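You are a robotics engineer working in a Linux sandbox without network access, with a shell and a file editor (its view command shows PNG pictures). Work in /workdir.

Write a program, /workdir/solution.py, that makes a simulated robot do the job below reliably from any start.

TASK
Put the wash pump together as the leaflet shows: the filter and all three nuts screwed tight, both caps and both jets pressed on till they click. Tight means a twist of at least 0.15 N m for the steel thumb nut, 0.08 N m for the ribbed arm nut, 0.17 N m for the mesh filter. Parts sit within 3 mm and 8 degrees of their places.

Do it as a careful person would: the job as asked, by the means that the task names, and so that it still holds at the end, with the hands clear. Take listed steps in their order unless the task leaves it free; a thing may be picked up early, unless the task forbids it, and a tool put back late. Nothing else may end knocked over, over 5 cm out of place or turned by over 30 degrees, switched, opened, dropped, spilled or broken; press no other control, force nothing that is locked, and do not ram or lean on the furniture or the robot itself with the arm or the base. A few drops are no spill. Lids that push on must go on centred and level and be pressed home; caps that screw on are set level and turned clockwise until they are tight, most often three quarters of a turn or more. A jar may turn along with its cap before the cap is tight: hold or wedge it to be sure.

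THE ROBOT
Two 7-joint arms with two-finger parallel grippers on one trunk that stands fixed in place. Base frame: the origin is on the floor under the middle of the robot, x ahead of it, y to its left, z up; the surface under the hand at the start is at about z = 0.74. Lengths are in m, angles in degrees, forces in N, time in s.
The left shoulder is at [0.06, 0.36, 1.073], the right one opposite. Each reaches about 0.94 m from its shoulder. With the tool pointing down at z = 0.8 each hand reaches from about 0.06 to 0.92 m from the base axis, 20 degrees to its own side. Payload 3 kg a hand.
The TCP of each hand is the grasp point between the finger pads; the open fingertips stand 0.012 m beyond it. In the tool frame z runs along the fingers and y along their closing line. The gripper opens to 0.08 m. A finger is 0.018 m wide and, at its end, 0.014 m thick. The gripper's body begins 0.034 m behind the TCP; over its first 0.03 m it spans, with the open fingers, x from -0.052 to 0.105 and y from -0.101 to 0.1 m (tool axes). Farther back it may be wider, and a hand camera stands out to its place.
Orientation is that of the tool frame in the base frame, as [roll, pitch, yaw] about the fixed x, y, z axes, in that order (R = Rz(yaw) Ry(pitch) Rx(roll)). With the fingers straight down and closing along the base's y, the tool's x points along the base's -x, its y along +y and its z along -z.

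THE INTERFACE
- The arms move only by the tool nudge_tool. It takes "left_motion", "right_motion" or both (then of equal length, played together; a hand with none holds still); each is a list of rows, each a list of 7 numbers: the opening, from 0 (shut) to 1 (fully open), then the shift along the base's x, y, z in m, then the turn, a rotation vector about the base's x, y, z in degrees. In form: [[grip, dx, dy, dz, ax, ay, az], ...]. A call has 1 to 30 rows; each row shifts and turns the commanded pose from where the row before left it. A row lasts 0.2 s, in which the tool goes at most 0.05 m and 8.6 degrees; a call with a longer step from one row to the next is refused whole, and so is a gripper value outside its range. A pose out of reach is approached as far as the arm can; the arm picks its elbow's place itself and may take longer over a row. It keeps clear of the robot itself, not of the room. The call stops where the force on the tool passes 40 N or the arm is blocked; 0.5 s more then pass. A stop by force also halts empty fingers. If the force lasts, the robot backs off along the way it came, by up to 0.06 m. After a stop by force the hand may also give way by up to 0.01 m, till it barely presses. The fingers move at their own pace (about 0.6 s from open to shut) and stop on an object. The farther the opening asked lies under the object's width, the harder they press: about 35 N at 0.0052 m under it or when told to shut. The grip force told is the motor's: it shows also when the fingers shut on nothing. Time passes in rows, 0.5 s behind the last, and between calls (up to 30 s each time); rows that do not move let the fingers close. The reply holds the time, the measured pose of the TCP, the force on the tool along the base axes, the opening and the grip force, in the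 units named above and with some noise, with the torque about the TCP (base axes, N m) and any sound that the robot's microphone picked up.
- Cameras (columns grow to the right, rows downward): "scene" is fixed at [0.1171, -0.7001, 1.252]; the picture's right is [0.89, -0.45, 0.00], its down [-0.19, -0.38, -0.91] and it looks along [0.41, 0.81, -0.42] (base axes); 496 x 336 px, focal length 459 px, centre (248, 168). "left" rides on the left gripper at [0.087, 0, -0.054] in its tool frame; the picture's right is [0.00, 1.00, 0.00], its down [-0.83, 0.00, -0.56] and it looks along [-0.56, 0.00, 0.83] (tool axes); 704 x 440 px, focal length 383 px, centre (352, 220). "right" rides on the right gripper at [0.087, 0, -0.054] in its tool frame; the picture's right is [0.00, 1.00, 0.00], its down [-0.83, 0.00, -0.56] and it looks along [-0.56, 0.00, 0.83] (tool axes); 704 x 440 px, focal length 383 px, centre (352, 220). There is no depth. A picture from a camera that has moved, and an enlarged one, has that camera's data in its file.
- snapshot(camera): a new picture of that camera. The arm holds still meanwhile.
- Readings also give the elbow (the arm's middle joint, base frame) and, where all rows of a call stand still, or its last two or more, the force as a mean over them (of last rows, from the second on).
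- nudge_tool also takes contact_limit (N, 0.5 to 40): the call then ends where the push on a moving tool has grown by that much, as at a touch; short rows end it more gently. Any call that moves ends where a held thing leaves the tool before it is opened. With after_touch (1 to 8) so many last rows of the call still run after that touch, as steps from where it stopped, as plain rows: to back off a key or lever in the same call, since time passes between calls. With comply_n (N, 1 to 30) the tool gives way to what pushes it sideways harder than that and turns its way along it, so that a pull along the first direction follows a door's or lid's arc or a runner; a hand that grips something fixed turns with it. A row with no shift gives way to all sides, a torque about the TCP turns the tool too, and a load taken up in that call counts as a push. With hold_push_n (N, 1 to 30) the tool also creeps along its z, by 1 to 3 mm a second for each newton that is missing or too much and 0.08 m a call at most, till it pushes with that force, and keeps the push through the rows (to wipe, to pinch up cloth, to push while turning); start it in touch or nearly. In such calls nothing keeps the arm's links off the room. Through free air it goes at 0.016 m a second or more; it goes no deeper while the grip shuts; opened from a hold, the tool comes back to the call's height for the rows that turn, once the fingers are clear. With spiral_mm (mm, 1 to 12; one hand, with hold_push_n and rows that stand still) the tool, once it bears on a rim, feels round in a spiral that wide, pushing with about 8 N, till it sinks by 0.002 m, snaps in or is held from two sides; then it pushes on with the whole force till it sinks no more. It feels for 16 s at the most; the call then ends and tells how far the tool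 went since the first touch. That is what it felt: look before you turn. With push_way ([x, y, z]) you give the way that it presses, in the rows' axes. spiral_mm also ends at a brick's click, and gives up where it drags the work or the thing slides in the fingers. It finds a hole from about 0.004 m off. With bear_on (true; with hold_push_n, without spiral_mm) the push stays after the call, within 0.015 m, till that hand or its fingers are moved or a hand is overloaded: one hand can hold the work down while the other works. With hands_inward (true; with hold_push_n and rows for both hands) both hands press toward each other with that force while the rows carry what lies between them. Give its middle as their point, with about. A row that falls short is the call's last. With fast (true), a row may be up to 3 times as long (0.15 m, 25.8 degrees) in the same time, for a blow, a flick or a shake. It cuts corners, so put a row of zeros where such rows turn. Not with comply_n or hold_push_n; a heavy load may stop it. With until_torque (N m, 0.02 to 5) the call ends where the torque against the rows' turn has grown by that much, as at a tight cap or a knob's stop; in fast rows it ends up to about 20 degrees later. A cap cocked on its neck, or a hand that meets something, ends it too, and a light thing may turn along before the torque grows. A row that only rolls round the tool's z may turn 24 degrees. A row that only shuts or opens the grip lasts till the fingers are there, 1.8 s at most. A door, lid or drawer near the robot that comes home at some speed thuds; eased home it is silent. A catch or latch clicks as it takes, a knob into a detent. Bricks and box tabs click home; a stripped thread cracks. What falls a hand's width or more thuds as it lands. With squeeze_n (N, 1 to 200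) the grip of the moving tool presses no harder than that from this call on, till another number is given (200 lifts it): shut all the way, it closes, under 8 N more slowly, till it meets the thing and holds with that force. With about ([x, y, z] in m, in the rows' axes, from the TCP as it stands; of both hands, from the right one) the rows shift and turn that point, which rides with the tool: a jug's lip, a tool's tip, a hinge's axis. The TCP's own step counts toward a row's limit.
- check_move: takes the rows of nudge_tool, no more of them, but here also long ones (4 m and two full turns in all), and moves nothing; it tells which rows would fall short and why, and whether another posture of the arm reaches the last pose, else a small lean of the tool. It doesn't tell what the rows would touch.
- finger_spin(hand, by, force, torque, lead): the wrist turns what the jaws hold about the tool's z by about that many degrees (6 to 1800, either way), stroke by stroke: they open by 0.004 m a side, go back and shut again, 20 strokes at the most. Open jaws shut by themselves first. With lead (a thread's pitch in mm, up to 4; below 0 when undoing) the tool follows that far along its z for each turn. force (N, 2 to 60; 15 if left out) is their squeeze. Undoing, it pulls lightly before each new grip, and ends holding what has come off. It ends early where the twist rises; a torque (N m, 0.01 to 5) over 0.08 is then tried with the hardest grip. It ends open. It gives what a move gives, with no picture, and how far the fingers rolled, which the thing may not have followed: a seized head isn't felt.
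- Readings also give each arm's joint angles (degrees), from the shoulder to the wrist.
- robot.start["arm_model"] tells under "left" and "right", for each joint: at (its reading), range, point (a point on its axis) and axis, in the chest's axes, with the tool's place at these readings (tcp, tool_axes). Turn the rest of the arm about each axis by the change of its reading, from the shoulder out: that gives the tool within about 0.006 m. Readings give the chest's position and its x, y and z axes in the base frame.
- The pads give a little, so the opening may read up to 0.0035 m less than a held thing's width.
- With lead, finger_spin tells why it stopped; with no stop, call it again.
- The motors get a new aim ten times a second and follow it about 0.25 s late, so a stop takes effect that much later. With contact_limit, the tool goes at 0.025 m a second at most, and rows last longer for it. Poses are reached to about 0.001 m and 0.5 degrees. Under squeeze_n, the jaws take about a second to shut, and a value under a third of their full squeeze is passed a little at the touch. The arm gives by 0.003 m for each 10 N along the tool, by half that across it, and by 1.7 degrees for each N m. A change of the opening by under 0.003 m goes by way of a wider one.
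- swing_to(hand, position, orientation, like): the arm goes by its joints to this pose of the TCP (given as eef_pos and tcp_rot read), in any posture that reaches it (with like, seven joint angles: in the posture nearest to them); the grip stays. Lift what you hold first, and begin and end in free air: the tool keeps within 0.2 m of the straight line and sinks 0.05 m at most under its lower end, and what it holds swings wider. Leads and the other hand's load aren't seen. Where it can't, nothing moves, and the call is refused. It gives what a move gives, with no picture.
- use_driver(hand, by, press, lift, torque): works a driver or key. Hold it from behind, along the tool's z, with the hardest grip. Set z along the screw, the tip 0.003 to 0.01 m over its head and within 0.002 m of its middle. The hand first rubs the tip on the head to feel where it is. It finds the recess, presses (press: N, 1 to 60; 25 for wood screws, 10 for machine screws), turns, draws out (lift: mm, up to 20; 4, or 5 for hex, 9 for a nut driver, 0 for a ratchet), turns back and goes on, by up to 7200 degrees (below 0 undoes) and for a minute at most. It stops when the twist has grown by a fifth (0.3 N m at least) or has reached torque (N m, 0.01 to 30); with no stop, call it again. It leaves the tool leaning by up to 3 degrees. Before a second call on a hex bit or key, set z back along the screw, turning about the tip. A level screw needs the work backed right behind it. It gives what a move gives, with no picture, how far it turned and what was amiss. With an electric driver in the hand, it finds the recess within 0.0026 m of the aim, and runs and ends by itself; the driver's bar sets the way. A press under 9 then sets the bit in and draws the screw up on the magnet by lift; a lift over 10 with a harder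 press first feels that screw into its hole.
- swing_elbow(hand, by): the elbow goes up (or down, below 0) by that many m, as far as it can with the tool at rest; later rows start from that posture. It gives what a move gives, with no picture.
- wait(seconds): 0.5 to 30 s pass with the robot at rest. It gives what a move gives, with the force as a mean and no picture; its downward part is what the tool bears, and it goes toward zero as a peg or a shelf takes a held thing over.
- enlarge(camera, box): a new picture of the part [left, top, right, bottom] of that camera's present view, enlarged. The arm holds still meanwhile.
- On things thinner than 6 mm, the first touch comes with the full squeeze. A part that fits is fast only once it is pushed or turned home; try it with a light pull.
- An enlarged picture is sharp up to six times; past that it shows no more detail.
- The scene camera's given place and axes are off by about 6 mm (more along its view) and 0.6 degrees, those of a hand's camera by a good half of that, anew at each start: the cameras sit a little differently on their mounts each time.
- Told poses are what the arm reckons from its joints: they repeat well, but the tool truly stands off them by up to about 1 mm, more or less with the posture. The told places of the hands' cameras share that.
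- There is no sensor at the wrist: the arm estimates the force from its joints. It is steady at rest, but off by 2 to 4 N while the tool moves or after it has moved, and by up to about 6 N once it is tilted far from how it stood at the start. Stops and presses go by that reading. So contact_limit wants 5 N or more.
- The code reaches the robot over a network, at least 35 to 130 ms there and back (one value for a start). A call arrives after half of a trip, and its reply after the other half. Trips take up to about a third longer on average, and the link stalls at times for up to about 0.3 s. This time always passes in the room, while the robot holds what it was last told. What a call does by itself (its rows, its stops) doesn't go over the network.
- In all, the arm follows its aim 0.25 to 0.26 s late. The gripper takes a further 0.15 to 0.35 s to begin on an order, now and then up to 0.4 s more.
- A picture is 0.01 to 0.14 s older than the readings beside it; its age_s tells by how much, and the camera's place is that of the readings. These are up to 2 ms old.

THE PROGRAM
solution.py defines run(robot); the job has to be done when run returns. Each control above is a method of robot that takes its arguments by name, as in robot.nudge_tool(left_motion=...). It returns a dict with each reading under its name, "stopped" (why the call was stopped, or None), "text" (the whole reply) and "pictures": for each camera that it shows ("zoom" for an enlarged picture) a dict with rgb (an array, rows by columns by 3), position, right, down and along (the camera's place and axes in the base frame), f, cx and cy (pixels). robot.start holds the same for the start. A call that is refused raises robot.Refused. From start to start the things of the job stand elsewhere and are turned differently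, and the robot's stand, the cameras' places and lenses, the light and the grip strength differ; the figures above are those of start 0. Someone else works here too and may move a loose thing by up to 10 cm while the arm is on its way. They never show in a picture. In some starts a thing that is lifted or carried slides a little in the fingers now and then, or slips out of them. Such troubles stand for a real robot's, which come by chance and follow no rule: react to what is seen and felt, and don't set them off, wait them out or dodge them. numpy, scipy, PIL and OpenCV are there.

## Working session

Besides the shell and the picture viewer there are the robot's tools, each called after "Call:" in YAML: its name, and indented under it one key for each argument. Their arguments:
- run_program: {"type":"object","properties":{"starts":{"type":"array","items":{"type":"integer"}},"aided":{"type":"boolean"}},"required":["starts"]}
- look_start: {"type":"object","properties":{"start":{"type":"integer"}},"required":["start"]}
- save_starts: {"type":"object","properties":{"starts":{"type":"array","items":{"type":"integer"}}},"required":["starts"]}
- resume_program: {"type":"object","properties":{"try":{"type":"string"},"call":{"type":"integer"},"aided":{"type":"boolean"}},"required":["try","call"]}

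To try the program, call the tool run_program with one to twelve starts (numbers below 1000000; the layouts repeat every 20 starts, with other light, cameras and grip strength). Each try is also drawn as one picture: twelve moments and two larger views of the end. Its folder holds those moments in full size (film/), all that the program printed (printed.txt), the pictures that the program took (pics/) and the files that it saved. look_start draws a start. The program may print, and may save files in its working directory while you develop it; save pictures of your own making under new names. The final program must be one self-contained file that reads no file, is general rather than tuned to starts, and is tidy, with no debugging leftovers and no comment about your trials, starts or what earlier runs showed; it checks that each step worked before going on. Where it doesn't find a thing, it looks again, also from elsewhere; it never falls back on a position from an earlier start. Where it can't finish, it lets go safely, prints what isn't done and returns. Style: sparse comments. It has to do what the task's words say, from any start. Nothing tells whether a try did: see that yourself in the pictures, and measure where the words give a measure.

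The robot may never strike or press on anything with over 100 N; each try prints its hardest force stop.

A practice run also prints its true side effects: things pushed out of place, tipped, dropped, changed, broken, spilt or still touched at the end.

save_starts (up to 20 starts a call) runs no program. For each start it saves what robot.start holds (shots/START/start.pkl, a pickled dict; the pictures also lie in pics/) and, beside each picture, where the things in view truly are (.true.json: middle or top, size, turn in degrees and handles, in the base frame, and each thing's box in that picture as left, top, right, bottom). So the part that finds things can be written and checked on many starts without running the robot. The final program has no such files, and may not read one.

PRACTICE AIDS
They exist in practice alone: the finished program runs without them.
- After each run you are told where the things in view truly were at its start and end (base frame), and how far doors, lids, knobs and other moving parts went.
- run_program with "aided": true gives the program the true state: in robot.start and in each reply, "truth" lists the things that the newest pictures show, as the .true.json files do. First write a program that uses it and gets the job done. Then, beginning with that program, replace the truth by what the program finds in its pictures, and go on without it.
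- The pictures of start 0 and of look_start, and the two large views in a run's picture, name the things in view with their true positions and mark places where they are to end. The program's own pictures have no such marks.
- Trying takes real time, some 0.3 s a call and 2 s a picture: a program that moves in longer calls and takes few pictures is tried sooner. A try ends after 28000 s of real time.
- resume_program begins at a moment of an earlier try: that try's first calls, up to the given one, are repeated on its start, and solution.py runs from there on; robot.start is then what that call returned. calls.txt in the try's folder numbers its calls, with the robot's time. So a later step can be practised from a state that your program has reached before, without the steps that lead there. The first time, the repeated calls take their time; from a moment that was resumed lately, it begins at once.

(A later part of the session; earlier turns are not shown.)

Call:
run_program:
  starts: [1036,1037,1038,1039,1040,1041,1042,1043,1044,1045,1046,1047]

```text
start 1036: the program ran to its end; ended at 892 s after 558 calls; force stops 0; side effects: none; picture: runs/046_start1036/film.png
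truly, at the start (base frame, m): pump housing middle [0.532, 0.0, 0.764], turned -91.0 degrees; shaft seal middle [0.316, 0.29, 0.744], turned 35.0 degrees; pump impeller middle [0.496, 0.276, 0.75], turned -155.0 degrees; pump cover middle [0.533, 0.168, 0.778], turned 81.0 degrees; thrust ring middle [0.394, 0.244, 0.745], turned 178.0 degrees; spare spray arm middle [0.493, -0.22, 0.749], turned 82.0 degrees; drain valve middle [0.603, -0.135, 0.757], turned -77.0 degrees; coarse strainer middle [0.612, -0.213, 0.759], turned -11.0 degrees; impeller cap middle [0.356, -0.153, 0.745], turned -140.0 degrees; steel thumb nut middle [0.375, 0.096, 0.749], turned 5.0 degrees; steel thumb nut middle [0.425, -0.105, 0.749], turned 161.0 degrees; ribbed arm nut middle [0.28, 0.049, 0.748], turned 173.0 degrees; spray jet middle [0.351, 0.013, 0.746], turned -66.0 degrees; spray jet middle [0.408, -0.053, 0.746], turned -15.0 degrees; valve cap middle [0.399, 0.014, 0.752], turned 19.0 degrees; mesh filter middle [0.294, -0.192, 0.763], turned 25.0 degrees
truly, at the end (base frame, m): pump housing middle [0.532, -0.003, 0.764], turned -97.0 degrees; pump cover middle [0.527, 0.034, 0.808], turned 83.0 degrees; thrust ring middle [0.526, 0.034, 0.815], turned 164.0 degrees; spare spray arm middle [0.526, 0.034, 0.828], turned 83.0 degrees; coarse strainer middle [0.492, -0.053, 0.795], turned 6.0 degrees; steel thumb nut middle [0.574, 0.027, 0.783], turned 90.0 degrees; steel thumb nut middle [0.479, 0.039, 0.783], turned -93.0 degrees; ribbed arm nut middle [0.527, 0.034, 0.844], turned 116.0 degrees; spray jet middle [0.536, 0.116, 0.837], turned -66.0 degrees; spray jet middle [0.517, -0.047, 0.837], turned 34.0 degrees; valve cap middle [0.555, -0.068, 0.782], turned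 11.0 degrees; mesh filter middle [0.491, -0.053, 0.773], turned -97.0 degrees; soap pump middle [0.62, -0.495, 0.808], turned -90.0 degrees; chrome bell middle [0.59, 0.405, 0.757], turned -90.0 degrees; acrylic knob middle [0.505, 0.39, 0.751], turned -90.0 degrees; wooden pump holder middle [0.62, -0.495, 0.763], turned -90.0 degrees
The pump is put together.

start 1037: the program ran to its end; ended at 894 s after 563 calls; force stops 0; side effects: none; picture: runs/046_start1037/film.png
truly, at the start (base frame, m): pump housing middle [0.487, 0.029, 0.764], turned -88.0 degrees; shaft seal middle [0.507, 0.296, 0.744], turned -175.0 degrees; pump impeller middle [0.355, 0.19, 0.75], turned 165.0 degrees; pump cover middle [0.601, 0.245, 0.778], turned -64.0 degrees; thrust ring middle [0.602, 0.113, 0.745], turned 151.0 degrees; spare spray arm middle [0.371, 0.011, 0.749], turned -91.0 degrees; drain valve middle [0.686, 0.14, 0.757], turned 179.0 degrees; coarse strainer middle [0.623, -0.105, 0.759], turned 96.0 degrees; impeller cap middle [0.285, 0.103, 0.745], turned 103.0 degrees; steel thumb nut middle [0.263, -0.209, 0.749], turned -32.0 degrees; steel thumb nut middle [0.584, -0.204, 0.749], turned 106.0 degrees; ribbed arm nut middle [0.747, -0.126, 0.748], turned 28.0 degrees; spray jet middle [0.322, -0.142, 0.746], turned -54.0 degrees; spray jet middle [0.48, -0.223, 0.746], turned -57.0 degrees; valve cap middle [0.613, -0.001, 0.752], turned 57.0 degrees; mesh filter middle [0.502, -0.136, 0.763], turned 113.0 degrees
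truly, at the end (base frame, m): pump housing middle [0.485, 0.024, 0.764], turned -96.0 degrees; pump cover middle [0.479, 0.061, 0.808], turned -96.0 degrees; spare spray arm middle [0.479, 0.061, 0.828], turned -96.0 degrees; coarse strainer middle [0.446, -0.027, 0.795], turned 109.0 degrees; steel thumb nut middle [0.527, 0.055, 0.783], turned 72.0 degrees; steel thumb nut middle [0.431, 0.066, 0.783], turned -14.0 degrees; ribbed arm nut middle [0.479, 0.061, 0.844], turned -2.0 degrees; spray jet middle [0.488, 0.142, 0.837], turned -47.0 degrees; spray jet middle [0.471, -0.021, 0.837], turned -64.0 degrees; valve cap middle [0.51, -0.041, 0.782], turned 23.0 degrees; mesh filter middle [0.445, -0.027, 0.773], turned -2.0 degrees; red cartridge middle [0.42, 0.41, 0.763], turned -90.0 degrees; acrylic knob middle [0.505, 0.44, 0.751], turned -90.0 degrees; soap pump middle [0.62, -0.445, 0.808], turned -90.0 degrees; chrome bell middle [0.59, 0.455, 0.757], turned -90.0 degrees; wash pump leaflet middle [0.819, 0.141, 0.873], turned -86.0 degrees
The pump is put together.

start 1038: the program ran to its end; ended at 850 s after 544 calls; force stops 0; side effects: none; picture: runs/046_start1038/film.png
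truly, at the start (base frame, m): pump housing middle [0.577, -0.016, 0.764], turned -87.0 degrees; shaft seal middle [0.369, -0.093, 0.744], turned 61.0 degrees; pump impeller middle [0.386, 0.154, 0.75], turned -66.0 degrees; pump cover middle [0.617, 0.239, 0.778], turned 123.0 degrees; thrust ring middle [0.382, 0.041, 0.745], turned -36.0 degrees; spare spray arm middle [0.447, -0.006, 0.749], turned -84.0 degrees; drain valve middle [0.71, -0.164, 0.757], turned 169.0 degrees; coarse strainer middle [0.656, -0.164, 0.759], turned -103.0 degrees; impeller cap middle [0.61, 0.119, 0.745], turned -41.0 degrees; steel thumb nut middle [0.306, -0.021, 0.749], turned 96.0 degrees; steel thumb nut middle [0.44, -0.241, 0.749], turned -14.0 degrees; ribbed arm nut middle [0.491, -0.186, 0.748], turned -137.0 degrees; spray jet middle [0.36, -0.047, 0.746], turned 130.0 degrees; spray jet middle [0.344, -0.24, 0.746], turned -27.0 degrees; valve cap middle [0.677, -0.257, 0.752], turned 43.0 degrees; mesh filter middle [0.702, -0.082, 0.763], turned 94.0 degrees
truly, at the end (base frame, m): pump housing middle [0.578, -0.017, 0.764], turned -93.0 degrees; pump cover middle [0.57, 0.019, 0.808], turned 87.0 degrees; thrust ring middle [0.57, 0.019, 0.815], turned -37.0 degrees; spare spray arm middle [0.571, 0.019, 0.828], turned -94.0 degrees; coarse strainer middle [0.542, -0.07, 0.795], turned -93.0 degrees; steel thumb nut middle [0.618, 0.016, 0.783], turned -167.0 degrees; steel thumb nut middle [0.522, 0.021, 0.783], turned -97.0 degrees; ribbed arm nut middle [0.57, 0.019, 0.844], turned 149.0 degrees; spray jet middle [0.576, 0.101, 0.837], turned 134.0 degrees; spray jet middle [0.565, -0.063, 0.837], turned -10.0 degrees; valve cap middle [0.606, -0.081,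 0.782], turned 161.0 degrees; mesh filter middle [0.541, -0.07, 0.773], turned 16.0 degrees; chrome bell middle [0.64, 0.405, 0.757], turned -90.0 degrees; acrylic knob middle [0.555, 0.39, 0.751], turned -90.0 degrees; red cartridge middle [0.47, 0.36, 0.763], turned -90.0 degrees; blue button middle [0.405, 0.36, 0.747], turned -90.0 degrees
The pump is put together.

start 1039: the program ran to its end; ended at 955 s after 585 calls; force stops 0; side effects: none; picture: runs/046_start1039/film.png
truly, at the start (base frame, m): pump housing middle [0.499, -0.006, 0.764], turned -83.0 degrees; shaft seal middle [0.332, 0.277, 0.744], turned -36.0 degrees; pump impeller middle [0.29, 0.032, 0.75], turned 91.0 degrees; pump cover middle [0.361, 0.187, 0.778], turned -63.0 degrees; thrust ring middle [0.492, 0.179, 0.745], turned -180.0 degrees; spare spray arm middle [0.375, 0.0, 0.749], turned -90.0 degrees; drain valve middle [0.631, 0.146, 0.757], turned -96.0 degrees; coarse strainer middle [0.666, -0.204, 0.759], turned -84.0 degrees; steel thumb nut middle [0.663, -0.131, 0.749], turned 1.0 degrees; steel thumb nut middle [0.419, -0.236, 0.749], turned -5.0 degrees; ribbed arm nut middle [0.338, -0.155, 0.748], turned 31.0 degrees; spray jet middle [0.357, -0.213, 0.746], turned -43.0 degrees; spray jet middle [0.388, -0.166, 0.746], turned 144.0 degrees; valve cap middle [0.644, -0.01, 0.752], turned -130.0 degrees; mesh filter middle [0.298, -0.083, 0.763], turned 8.0 degrees; chrome bell middle [0.59, 0.405, 0.757], turned -90.0 degrees
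truly, at the end (base frame, m): pump housing middle [0.498, -0.009, 0.764], turned -90.0 degrees; pump cover middle [0.489, 0.027, 0.808], turned -90.0 degrees; thrust ring middle [0.489, 0.027, 0.815], turned 161.0 degrees; spare spray arm middle [0.489, 0.027, 0.828], turned -89.0 degrees; coarse strainer middle [0.465, -0.064, 0.795], turned -66.0 degrees; steel thumb nut middle [0.44, 0.026, 0.783], turned 103.0 degrees; steel thumb nut middle [0.536, 0.026, 0.783], turned 100.0 degrees; ribbed arm nut middle [0.489, 0.027, 0.844], turned -73.0 degrees; spray jet middle [0.49, -0.055, 0.837], turned -18.0 degrees; spray jet middle [0.487, 0.109, 0.837], turned 156.0 degrees; valve cap middle [0.53, -0.071, 0.782], turned -167.0 degrees; mesh filter middle [0.464, -0.064, 0.773], turned -118.0 degrees; chrome bell middle [0.59, 0.405, 0.757], turned -90.0 degrees; acrylic knob middle [0.505, 0.39, 0.751], turned -90.0 degrees; wash pump leaflet middle [0.819, 0.113, 0.873], turned -81.0 degrees; red cartridge middle [0.42, 0.36, 0.763], turned -90.0 degrees
thrust ring: the thrust ring is not where it was
The pump is put together.

start 1040: the program ran to its end; ended at 870 s after 533 calls; force stops 0; side effects: none; picture: runs/046_start1040/film.png
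truly, at the start (base frame, m): pump housing middle [0.512, 0.054, 0.764], turned -87.0 degrees; shaft seal middle [0.574, 0.256, 0.744], turned 44.0 degrees; pump impeller middle [0.638, 0.229, 0.75], turned -102.0 degrees; pump cover middle [0.446, 0.29, 0.778], turned -16.0 degrees; thrust ring middle [0.64, 0.317, 0.745], turned 58.0 degrees; spare spray arm middle [0.34, 0.072, 0.749], turned -59.0 degrees; drain valve middle [0.549, 0.182, 0.757], turned 37.0 degrees; coarse strainer middle [0.4, -0.098, 0.759], turned 111.0 degrees; impeller cap middle [0.528, 0.229, 0.745], turned -134.0 degrees; steel thumb nut middle [0.671, -0.217, 0.749], turned -160.0 degrees; steel thumb nut middle [0.624, -0.064, 0.749], turned -11.0 degrees; ribbed arm nut middle [0.402, -0.179, 0.748], turned 88.0 degrees; spray jet middle [0.341, -0.16, 0.746], turned 159.0 degrees; spray jet middle [0.3, -0.062, 0.746], turned -144.0 degrees; valve cap middle [0.631, 0.095, 0.752], turned -177.0 degrees; mesh filter middle [0.491, -0.11, 0.763], turned -57.0 degrees
truly, at the end (base frame, m): pump housing middle [0.509, 0.053, 0.764], turned -92.0 degrees; pump cover middle [0.501, 0.088, 0.808], turned -92.0 degrees; thrust ring middle [0.501, 0.089, 0.815], turned 14.0 degrees; spare spray arm middle [0.501, 0.089, 0.828], turned -90.0 degrees; coarse strainer middle [0.474, -0.002, 0.795], turned 112.0 degrees; steel thumb nut middle [0.452, 0.09, 0.783], turned 98.0 degrees; steel thumb nut middle [0.548, 0.086, 0.783], turned -87.0 degrees; ribbed arm nut middle [0.501, 0.088, 0.844], turned 32.0 degrees; spray jet middle [0.501, 0.007, 0.837], turned 134.0 degrees; spray jet middle [0.501, 0.171, 0.837], turned -126.0 degrees; valve cap middle [0.539, -0.01, 0.782],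 turned 107.0 degrees; mesh filter middle [0.473, -0.001, 0.773], turned -177.0 degrees; soap pump middle [0.62, -0.445, 0.808], turned -90.0 degrees; acrylic knob middle [0.505, 0.44, 0.751], turned -90.0 degrees; chrome bell middle [0.59, 0.455, 0.757], turned -90.0 degrees; red cartridge middle [0.42, 0.41, 0.763], turned -90.0 degrees
The pump is put together.

start 1041: the program ran to its end; ended at 916 s after 569 calls; force stops 0; side effects: none; picture: runs/046_start1041/film.png
truly, at the start (base frame, m): pump housing middle [0.566, -0.104, 0.764], turned -78.0 degrees; shaft seal middle [0.418, 0.201, 0.744], turned -108.0 degrees; pump impeller middle [0.475, 0.063, 0.75], turned -22.0 degrees; pump cover middle [0.553, 0.181, 0.778], turned 138.0 degrees; thrust ring middle [0.331, -0.284, 0.745], turned 134.0 degrees; spare spray arm middle [0.29, 0.182, 0.749], turned -99.0 degrees; drain valve middle [0.614, -0.239, 0.757], turned 147.0 degrees; coarse strainer middle [0.48, -0.321, 0.759], turned 125.0 degrees; impeller cap middle [0.354, -0.034, 0.745], turned -98.0 degrees; steel thumb nut middle [0.409, -0.258, 0.749], turned -118.0 degrees; steel thumb nut middle [0.418, -0.05, 0.749], turned 36.0 degrees; ribbed arm nut middle [0.383, 0.035, 0.748], turned 106.0 degrees; spray jet middle [0.276, -0.183, 0.746], turned 153.0 degrees; spray jet middle [0.576, -0.286, 0.746], turned 123.0 degrees; valve cap middle [0.366, -0.186, 0.752], turned 50.0 degrees; mesh filter middle [0.614, 0.05, 0.763], turned 90.0 degrees
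truly, at the end (base frame, m): pump housing middle [0.566, -0.104, 0.764], turned -83.0 degrees; pump cover middle [0.552, -0.071, 0.808], turned 97.0 degrees; thrust ring middle [0.552, -0.071, 0.815], turned 137.0 degrees; spare spray arm middle [0.552, -0.071, 0.828], turned -82.0 degrees; coarse strainer middle [0.54, -0.163, 0.795], turned 141.0 degrees; steel thumb nut middle [0.6, -0.065, 0.783], turned -175.0 degrees; steel thumb nut middle [0.504, -0.077, 0.783], turned 124.0 degrees; ribbed arm nut middle [0.552, -0.071, 0.844], turned -8.0 degrees; spray jet middle [0.563, -0.152, 0.837], turned -180.0 degrees; spray jet middle [0.54, 0.011, 0.837], turned 98.0 degrees; valve cap middle [0.605, -0.162, 0.782], turned 38.0 degrees; mesh filter middle [0.539, -0.163, 0.773], turned -5.0 degrees; soap pump middle [0.62, -0.595, 0.808], turned -90.0 degrees; acrylic knob middle [0.505, 0.29, 0.751], turned -90.0 degrees; chrome bell middle [0.59, 0.305, 0.757], turned -90.0 degrees; wash pump leaflet middle [0.778, -0.023, 0.873], turned -91.0 degrees
jet: the jet is not where it was
The pump is put together.

start 1042: the program ran to its end; ended at 968 s after 607 calls; force stops 0; side effects: none; picture: runs/046_start1042/film.png
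truly, at the start (base frame, m): pump housing middle [0.636, 0.07, 0.764], turned -90.0 degrees; shaft seal middle [0.507, 0.058, 0.744], turned -136.0 degrees; pump impeller middle [0.605, 0.386, 0.75], turned -115.0 degrees; pump cover middle [0.606, 0.263, 0.778], turned 88.0 degrees; thrust ring middle [0.365, 0.325, 0.745], turned 73.0 degrees; spare spray arm middle [0.385, 0.181, 0.749], turned -78.0 degrees; drain valve middle [0.761, 0.001, 0.757], turned 148.0 degrees; coarse strainer middle [0.368, 0.028, 0.759], turned -49.0 degrees; impeller cap middle [0.51, 0.23, 0.745], turned 108.0 degrees; steel thumb nut middle [0.39, -0.074, 0.749], turned -52.0 degrees; steel thumb nut middle [0.672, -0.144, 0.749], turned -166.0 degrees; ribbed arm nut middle [0.572, -0.149, 0.748], turned 36.0 degrees; spray jet middle [0.515, -0.023, 0.746], turned 107.0 degrees; spray jet middle [0.759, 0.17, 0.746], turned 67.0 degrees; valve cap middle [0.577, -0.061, 0.752], turned -175.0 degrees; mesh filter middle [0.707, -0.077, 0.763], turned 60.0 degrees
truly, at the end (base frame, m): pump housing middle [0.635, 0.074, 0.764], turned -92.0 degrees; pump cover middle [0.626, 0.109, 0.808], turned 89.0 degrees; thrust ring middle [0.626, 0.109, 0.815], turned 46.0 degrees; spare spray arm middle [0.626, 0.109, 0.828], turned -91.0 degrees; coarse strainer middle [0.6, 0.02, 0.795], turned -20.0 degrees; steel thumb nut middle [0.674, 0.108, 0.783], turned 48.0 degrees; steel thumb nut middle [0.578, 0.111, 0.783], turned 81.0 degrees; ribbed arm nut middle [0.626, 0.109, 0.844], turned 20.0 degrees; spray jet middle [0.627, 0.191, 0.837], turned 40.0 degrees; spray jet middle [0.625, 0.027, 0.837], turned 2.0 degrees; valve cap middle [0.665, 0.011, 0.782], turned 158.0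 degrees; mesh filter middle [0.6, 0.02, 0.773], turned -52.0 degrees; red cartridge middle [0.52, 0.46, 0.763], turned -90.0 degrees; acrylic knob middle [0.605, 0.49, 0.751], turned -90.0 degrees; blue button middle [0.455, 0.46, 0.747], turned -90.0 degrees; chrome bell middle [0.69, 0.505, 0.757], turned -90.0 degrees
cover: the cover is not where it was
cover: it left the fingers
The pump is put together.

start 1043: the program ran to its end; ended at 942 s after 592 calls; force stops 1, the hardest at 40 N; side effects: none; picture: runs/046_start1043/film.png
truly, at the start (base frame, m): pump housing middle [0.525, 0.0, 0.764], turned -90.0 degrees; pump impeller middle [0.328, -0.19, 0.75], turned -1.0 degrees; pump cover middle [0.451, 0.155, 0.778], turned 85.0 degrees; thrust ring middle [0.341, 0.137, 0.745], turned -110.0 degrees; spare spray arm middle [0.378, 0.0, 0.749], turned -89.0 degrees; drain valve middle [0.435, -0.13, 0.757], turned 158.0 degrees; coarse strainer middle [0.603, -0.152, 0.759], turned 153.0 degrees; steel thumb nut middle [0.27, -0.095, 0.749], turned -176.0 degrees; steel thumb nut middle [0.392, -0.24, 0.749], turned -29.0 degrees; ribbed arm nut middle [0.338, 0.193, 0.748], turned 92.0 degrees; spray jet middle [0.264, -0.149, 0.746], turned -28.0 degrees; spray jet middle [0.314, 0.054, 0.746], turned 10.0 degrees; valve cap middle [0.617, 0.261, 0.752], turned 4.0 degrees; mesh filter middle [0.494, -0.219, 0.763], turned 8.0 degrees; soap pump middle [0.62, -0.495, 0.808], turned -90.0 degrees; wash pump leaflet middle [0.826, -0.015, 0.873], turned -73.0 degrees
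truly, at the end (base frame, m): pump housing middle [0.513, 0.016, 0.764], turned -110.0 degrees; pump cover middle [0.517, 0.052, 0.808], turned 70.0 degrees; thrust ring middle [0.517, 0.052, 0.815], turned -130.0 degrees; spare spray arm middle [0.517, 0.053, 0.828], turned -110.0 degrees; coarse strainer middle [0.463, -0.024, 0.795], turned 149.0 degrees; steel thumb nut middle [0.561, 0.036, 0.783], turned 68.0 degrees; steel thumb nut middle [0.471, 0.069, 0.783], turned -174.0 degrees; ribbed arm nut middle [0.517, 0.052, 0.844], turned -12.0 degrees; spray jet middle [0.489, -0.024, 0.837], turned -51.0 degrees; spray jet middle [0.546, 0.13, 0.837], turned -7.0 degrees; valve cap middle [0.522, -0.053, 0.782], turned -90.0 degrees; mesh filter middle [0.462, -0.024, 0.773], turned -121.0 degrees; soap pump middle [0.62, -0.495, 0.808], turned -90.0 degrees; wash pump leaflet middle [0.826, -0.015, 0.873], turned -73.0 degrees; wooden pump holder middle [0.62, -0.495, 0.763], turned -90.0 degrees; chrome bell middle [0.59, 0.405, 0.757], turned -90.0 degrees
impeller cap: the impeller cap is not where it was
arm nut: the hand met something
The pump is put together.

start 1044: the program ran to its end; ended at 933 s after 565 calls; force stops 0; side effects: none; picture: runs/046_start1044/film.png
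truly, at the start (base frame, m): pump housing middle [0.479, 0.007, 0.764], turned -171.0 degrees; shaft seal middle [0.546, 0.128, 0.744], turned 13.0 degrees; pump impeller middle [0.588, 0.305, 0.75], turned 159.0 degrees; pump cover middle [0.369, 0.24, 0.778], turned 115.0 degrees; thrust ring middle [0.376, 0.145, 0.745], turned -160.0 degrees; spare spray arm middle [0.289, 0.012, 0.749], turned -111.0 degrees; drain valve middle [0.584, 0.159, 0.757], turned 164.0 degrees; coarse strainer middle [0.617, -0.184, 0.759], turned -88.0 degrees; impeller cap middle [0.479, 0.249, 0.745], turned 53.0 degrees; steel thumb nut middle [0.444, -0.228, 0.749], turned -34.0 degrees; steel thumb nut middle [0.511, -0.126, 0.749], turned -15.0 degrees; ribbed arm nut middle [0.273, -0.252, 0.748], turned 173.0 degrees; spray jet middle [0.388, -0.138, 0.746], turned 107.0 degrees; spray jet middle [0.517, -0.188, 0.746], turned -109.0 degrees; valve cap middle [0.641, -0.022, 0.752], turned 27.0 degrees; mesh filter middle [0.317, -0.183, 0.763], turned -117.0 degrees
truly, at the end (base frame, m): pump housing middle [0.484, 0.005, 0.764], turned 180.0 degrees; pump cover middle [0.52, 0.015, 0.808], turned 0.0 degrees; thrust ring middle [0.52, 0.015, 0.815], turned -125.0 degrees; spare spray arm middle [0.52, 0.015, 0.828], turned -180.0 degrees; coarse strainer middle [0.429, 0.038, 0.795], turned -52.0 degrees; steel thumb nut middle [0.519, 0.063, 0.783], turned 5.0 degrees; steel thumb nut middle [0.519, -0.033, 0.783], turned -16.0 degrees; ribbed arm nut middle [0.52, 0.015, 0.844], turned 113.0 degrees; spray jet middle [0.602, 0.015, 0.837], turned 106.0 degrees; spray jet middle [0.438, 0.014, 0.837], turned -78.0 degrees; valve cap middle [0.422, -0.027,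 0.782], turned 135.0 degrees; mesh filter middle [0.429, 0.039, 0.773], turned 37.0 degrees; red cartridge middle [0.42, 0.36, 0.763], turned -90.0 degrees; soap pump middle [0.62, -0.495, 0.808], turned -90.0 degrees; acrylic knob middle [0.505, 0.39, 0.751], turned -90.0 degrees; chrome bell middle [0.59, 0.405, 0.757], turned -90.0 degrees
jet: the jet is not where it was
The pump is put together.

start 1045: the program ran to its end; ended at 619 s after 317 calls; force stops 0; side effects: none; picture: runs/046_start1045/film.png
truly, at the start (base frame, m): pump housing middle [0.579, -0.022, 0.764], turned -92.0 degrees; shaft seal middle [0.439, 0.053, 0.744], turned 175.0 degrees; pump impeller middle [0.338, 0.034, 0.75], turned -166.0 degrees; pump cover middle [0.667, 0.237, 0.778], turned 20.0 degrees; thrust ring middle [0.489, 0.236, 0.745], turned -87.0 degrees; spare spray arm middle [0.386, -0.083, 0.749], turned -32.0 degrees; drain valve middle [0.565, 0.106, 0.757], turned 101.0 degrees; coarse strainer middle [0.582, -0.276, 0.759], turned -113.0 degrees; impeller cap middle [0.684, -0.101, 0.745], turned 90.0 degrees; steel thumb nut middle [0.429, -0.311, 0.749], turned 92.0 degrees; steel thumb nut middle [0.65, -0.306, 0.749], turned -58.0 degrees; ribbed arm nut middle [0.41, 0.103, 0.748], turned -159.0 degrees; spray jet middle [0.602, -0.167, 0.746], turned -167.0 degrees; spray jet middle [0.534, -0.147, 0.746], turned -131.0 degrees; valve cap middle [0.664, -0.159, 0.752], turned -175.0 degrees; mesh filter middle [0.361, -0.267, 0.763], turned -92.0 degrees
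truly, at the end (base frame, m): pump housing middle [0.579, -0.022, 0.764], turned -92.0 degrees; pump impeller middle [0.57, 0.013, 0.77], turned 174.0 degrees; pump cover middle [0.605, 0.17, 0.759], turned -77.0 degrees; thrust ring middle [0.489, 0.236, 0.745], turned -87.0 degrees; spare spray arm middle [0.386, -0.083, 0.749], turned -32.0 degrees; drain valve middle [0.565, 0.106, 0.757], turned 101.0 degrees; coarse strainer middle [0.582, -0.276, 0.759], turned -113.0 degrees; impeller cap middle [0.57, 0.013, 0.785], turned 180.0 degrees; steel thumb nut middle [0.429, -0.311, 0.749], turned 92.0 degrees; steel thumb nut middle [0.65, -0.306, 0.749], turned -58.0 degrees; ribbed arm nut middle [0.41, 0.103, 0.748], turned -159.0 degrees; spray jet middle [0.602, -0.167, 0.746], turned -167.0 degrees; spray jet middle [0.534, -0.147, 0.746], turned -131.0 degrees; valve cap middle [0.664, -0.159, 0.752], turned -175.0 degrees; mesh filter middle [0.361, -0.267, 0.763], turned -92.0 degrees; red cartridge middle [0.47, 0.31, 0.763], turned -90.0 degrees
cover: it left the fingers
cover: the cover is not where it seemed to be
cover: no cover is to be seen
cover: the cover is not where it seemed to be
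cover: no cover is to be seen
cover: the cover is not where it seemed to be
cover: no cover is to be seen
cover: the cover is not where it seemed to be
cover: no cover is to be seen
cover: the cover is not where it seemed to be
cover: no cover is to be seen
cover: the cover is not where it seemed to be
FAIL cover r over 0.2 call 314 t606 real 851
Not done: cover, thumb nut, thumb nut, valve, valve cap, filter, strainer, thrust ring, spray arm, arm nut, jet, jet

start 1046: the program ran to its end; ended at 887 s after 546 calls; force stops 0; side effects: none; picture: runs/046_start1046/film.png
truly, at the start (base frame, m): pump housing middle [0.575, -0.1, 0.764], turned -90.0 degrees; shaft seal middle [0.416, -0.043, 0.744], turned -175.0 degrees; pump impeller middle [0.512, 0.061, 0.75], turned -180.0 degrees; pump cover middle [0.603, 0.07, 0.778], turned -1.0 degrees; thrust ring middle [0.445, -0.09, 0.745], turned 103.0 degrees; spare spray arm middle [0.455, -0.257, 0.749], turned -90.0 degrees; drain valve middle [0.685, 0.031, 0.757], turned 122.0 degrees; coarse strainer middle [0.544, -0.354, 0.759], turned -40.0 degrees; impeller cap middle [0.47, 0.196, 0.745], turned -151.0 degrees; steel thumb nut middle [0.349, -0.261, 0.749], turned 161.0 degrees; steel thumb nut middle [0.446, 0.06, 0.749], turned 8.0 degrees; ribbed arm nut middle [0.632, -0.24, 0.748], turned 170.0 degrees; spray jet middle [0.718, -0.304, 0.746], turned -60.0 degrees; spray jet middle [0.313, -0.072, 0.746], turned -38.0 degrees; valve cap middle [0.712, -0.06, 0.752], turned 168.0 degrees; mesh filter middle [0.56, -0.251, 0.763], turned -157.0 degrees
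truly, at the end (base frame, m): pump housing middle [0.574, -0.102, 0.764], turned -96.0 degrees; pump cover middle [0.568, -0.066, 0.808], turned -96.0 degrees; thrust ring middle [0.568, -0.066, 0.815], turned 167.0 degrees; spare spray arm middle [0.569, -0.066, 0.828], turned -96.0 degrees; coarse strainer middle [0.535, -0.153, 0.795], turned 86.0 degrees; steel thumb nut middle [0.615, -0.071, 0.783], turned 99.0 degrees; steel thumb nut middle [0.52, -0.061, 0.783], turned 91.0 degrees; ribbed arm nut middle [0.568, -0.066, 0.844], turned 87.0 degrees; spray jet middle [0.561, -0.148, 0.837], turned -23.0 degrees; spray jet middle [0.577, 0.016, 0.837], turned -28.0 degrees; valve cap middle [0.6, -0.167, 0.782], turned -172.0 degrees; mesh filter middle [0.535, -0.153, 0.773], turned 94.0 degrees; chrome bell middle [0.64, 0.305, 0.757], turned -90.0 degrees; soap pump middle [0.67, -0.595, 0.808], turned -90.0 degrees; acrylic knob middle [0.555, 0.29, 0.751], turned -90.0 degrees; wash pump leaflet middle [0.869, -0.035, 0.873], turned -97.0 degrees
The pump is put together.

start 1047: the program ran to its end; ended at 915 s after 558 calls; force stops 0; side effects: none; picture: runs/046_start1047/film.png
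truly, at the start (base frame, m): pump housing middle [0.559, 0.025, 0.764], turned -87.0 degrees; shaft seal middle [0.503, 0.249, 0.744], turned -79.0 degrees; pump impeller middle [0.353, 0.219, 0.75], turned 126.0 degrees; pump cover middle [0.676, 0.219, 0.778], turned -139.0 degrees; thrust ring middle [0.571, 0.22, 0.745], turned 146.0 degrees; spare spray arm middle [0.404, -0.043, 0.749], turned 105.0 degrees; drain valve middle [0.329, 0.025, 0.757], turned -12.0 degrees; coarse strainer middle [0.708, -0.15, 0.759], turned 128.0 degrees; steel thumb nut middle [0.333, -0.245, 0.749], turned 170.0 degrees; steel thumb nut middle [0.598, -0.258, 0.749], turned 134.0 degrees; ribbed arm nut middle [0.434, -0.264, 0.748], turned 87.0 degrees; spray jet middle [0.725, 0.055, 0.746], turned 64.0 degrees; spray jet middle [0.537, -0.199, 0.746], turned -17.0 degrees; valve cap middle [0.674, 0.1, 0.752], turned 109.0 degrees; mesh filter middle [0.577, -0.139, 0.763], turned -94.0 degrees; soap pump middle [0.67, -0.495, 0.808], turned -90.0 degrees
truly, at the end (base frame, m): pump housing middle [0.557, 0.023, 0.764], turned -95.0 degrees; pump cover middle [0.55, 0.058, 0.808], turned -94.0 degrees; spare spray arm middle [0.55, 0.059, 0.828], turned 88.0 degrees; coarse strainer middle [0.52, -0.029, 0.795], turned 154.0 degrees; steel thumb nut middle [0.502, 0.062, 0.783], turned 126.0 degrees; steel thumb nut middle [0.598, 0.054, 0.783], turned -159.0 degrees; ribbed arm nut middle [0.55, 0.058, 0.844], turned 169.0 degrees; spray jet middle [0.547, -0.023, 0.837], turned 1.0 degrees; spray jet middle [0.554, 0.141, 0.837], turned -16.0 degrees; valve cap middle [0.584, -0.042, 0.782], turned 69.0 degrees; mesh filter middle [0.519, -0.029, 0.773], turned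 160.0 degrees; soap pump middle [0.67, -0.495, 0.808], turned -90.0 degrees; wooden pump holder middle [0.67, -0.495, 0.763], turned -90.0 degrees; red cartridge middle [0.47, 0.36, 0.763], turned -90.0 degrees; acrylic knob middle [0.555, 0.39, 0.751], turned -90.0 degrees; pump collar middle [0.595, -0.55, 0.748], turned -90.0 degrees
impeller: the impeller is not where it was
The pump is put together.
```

```bash
cd /workdir && wc -l src/*.py && cat build.sh
```

```text
  322 src/a_geom.py
  176 src/b_view.py
  152 src/c_hand.py
  124 src/d_find.py
  108 src/e_plan.py
  759 src/f_job.py
 1641 total
#!/bin/bash
# ./build.sh        final program;  ./build.sh dev [extra.py ...]   with logs
cd /workdir
if [ "$1" = dev ]; then shift; cat src/*.py dev/hooks.py dev/log.py "$@" > solution.py; else cat src/*.py > solution.py; fi
python3 -c "import ast;ast.parse(open('solution.py').read())" && wc -l solution.py
```

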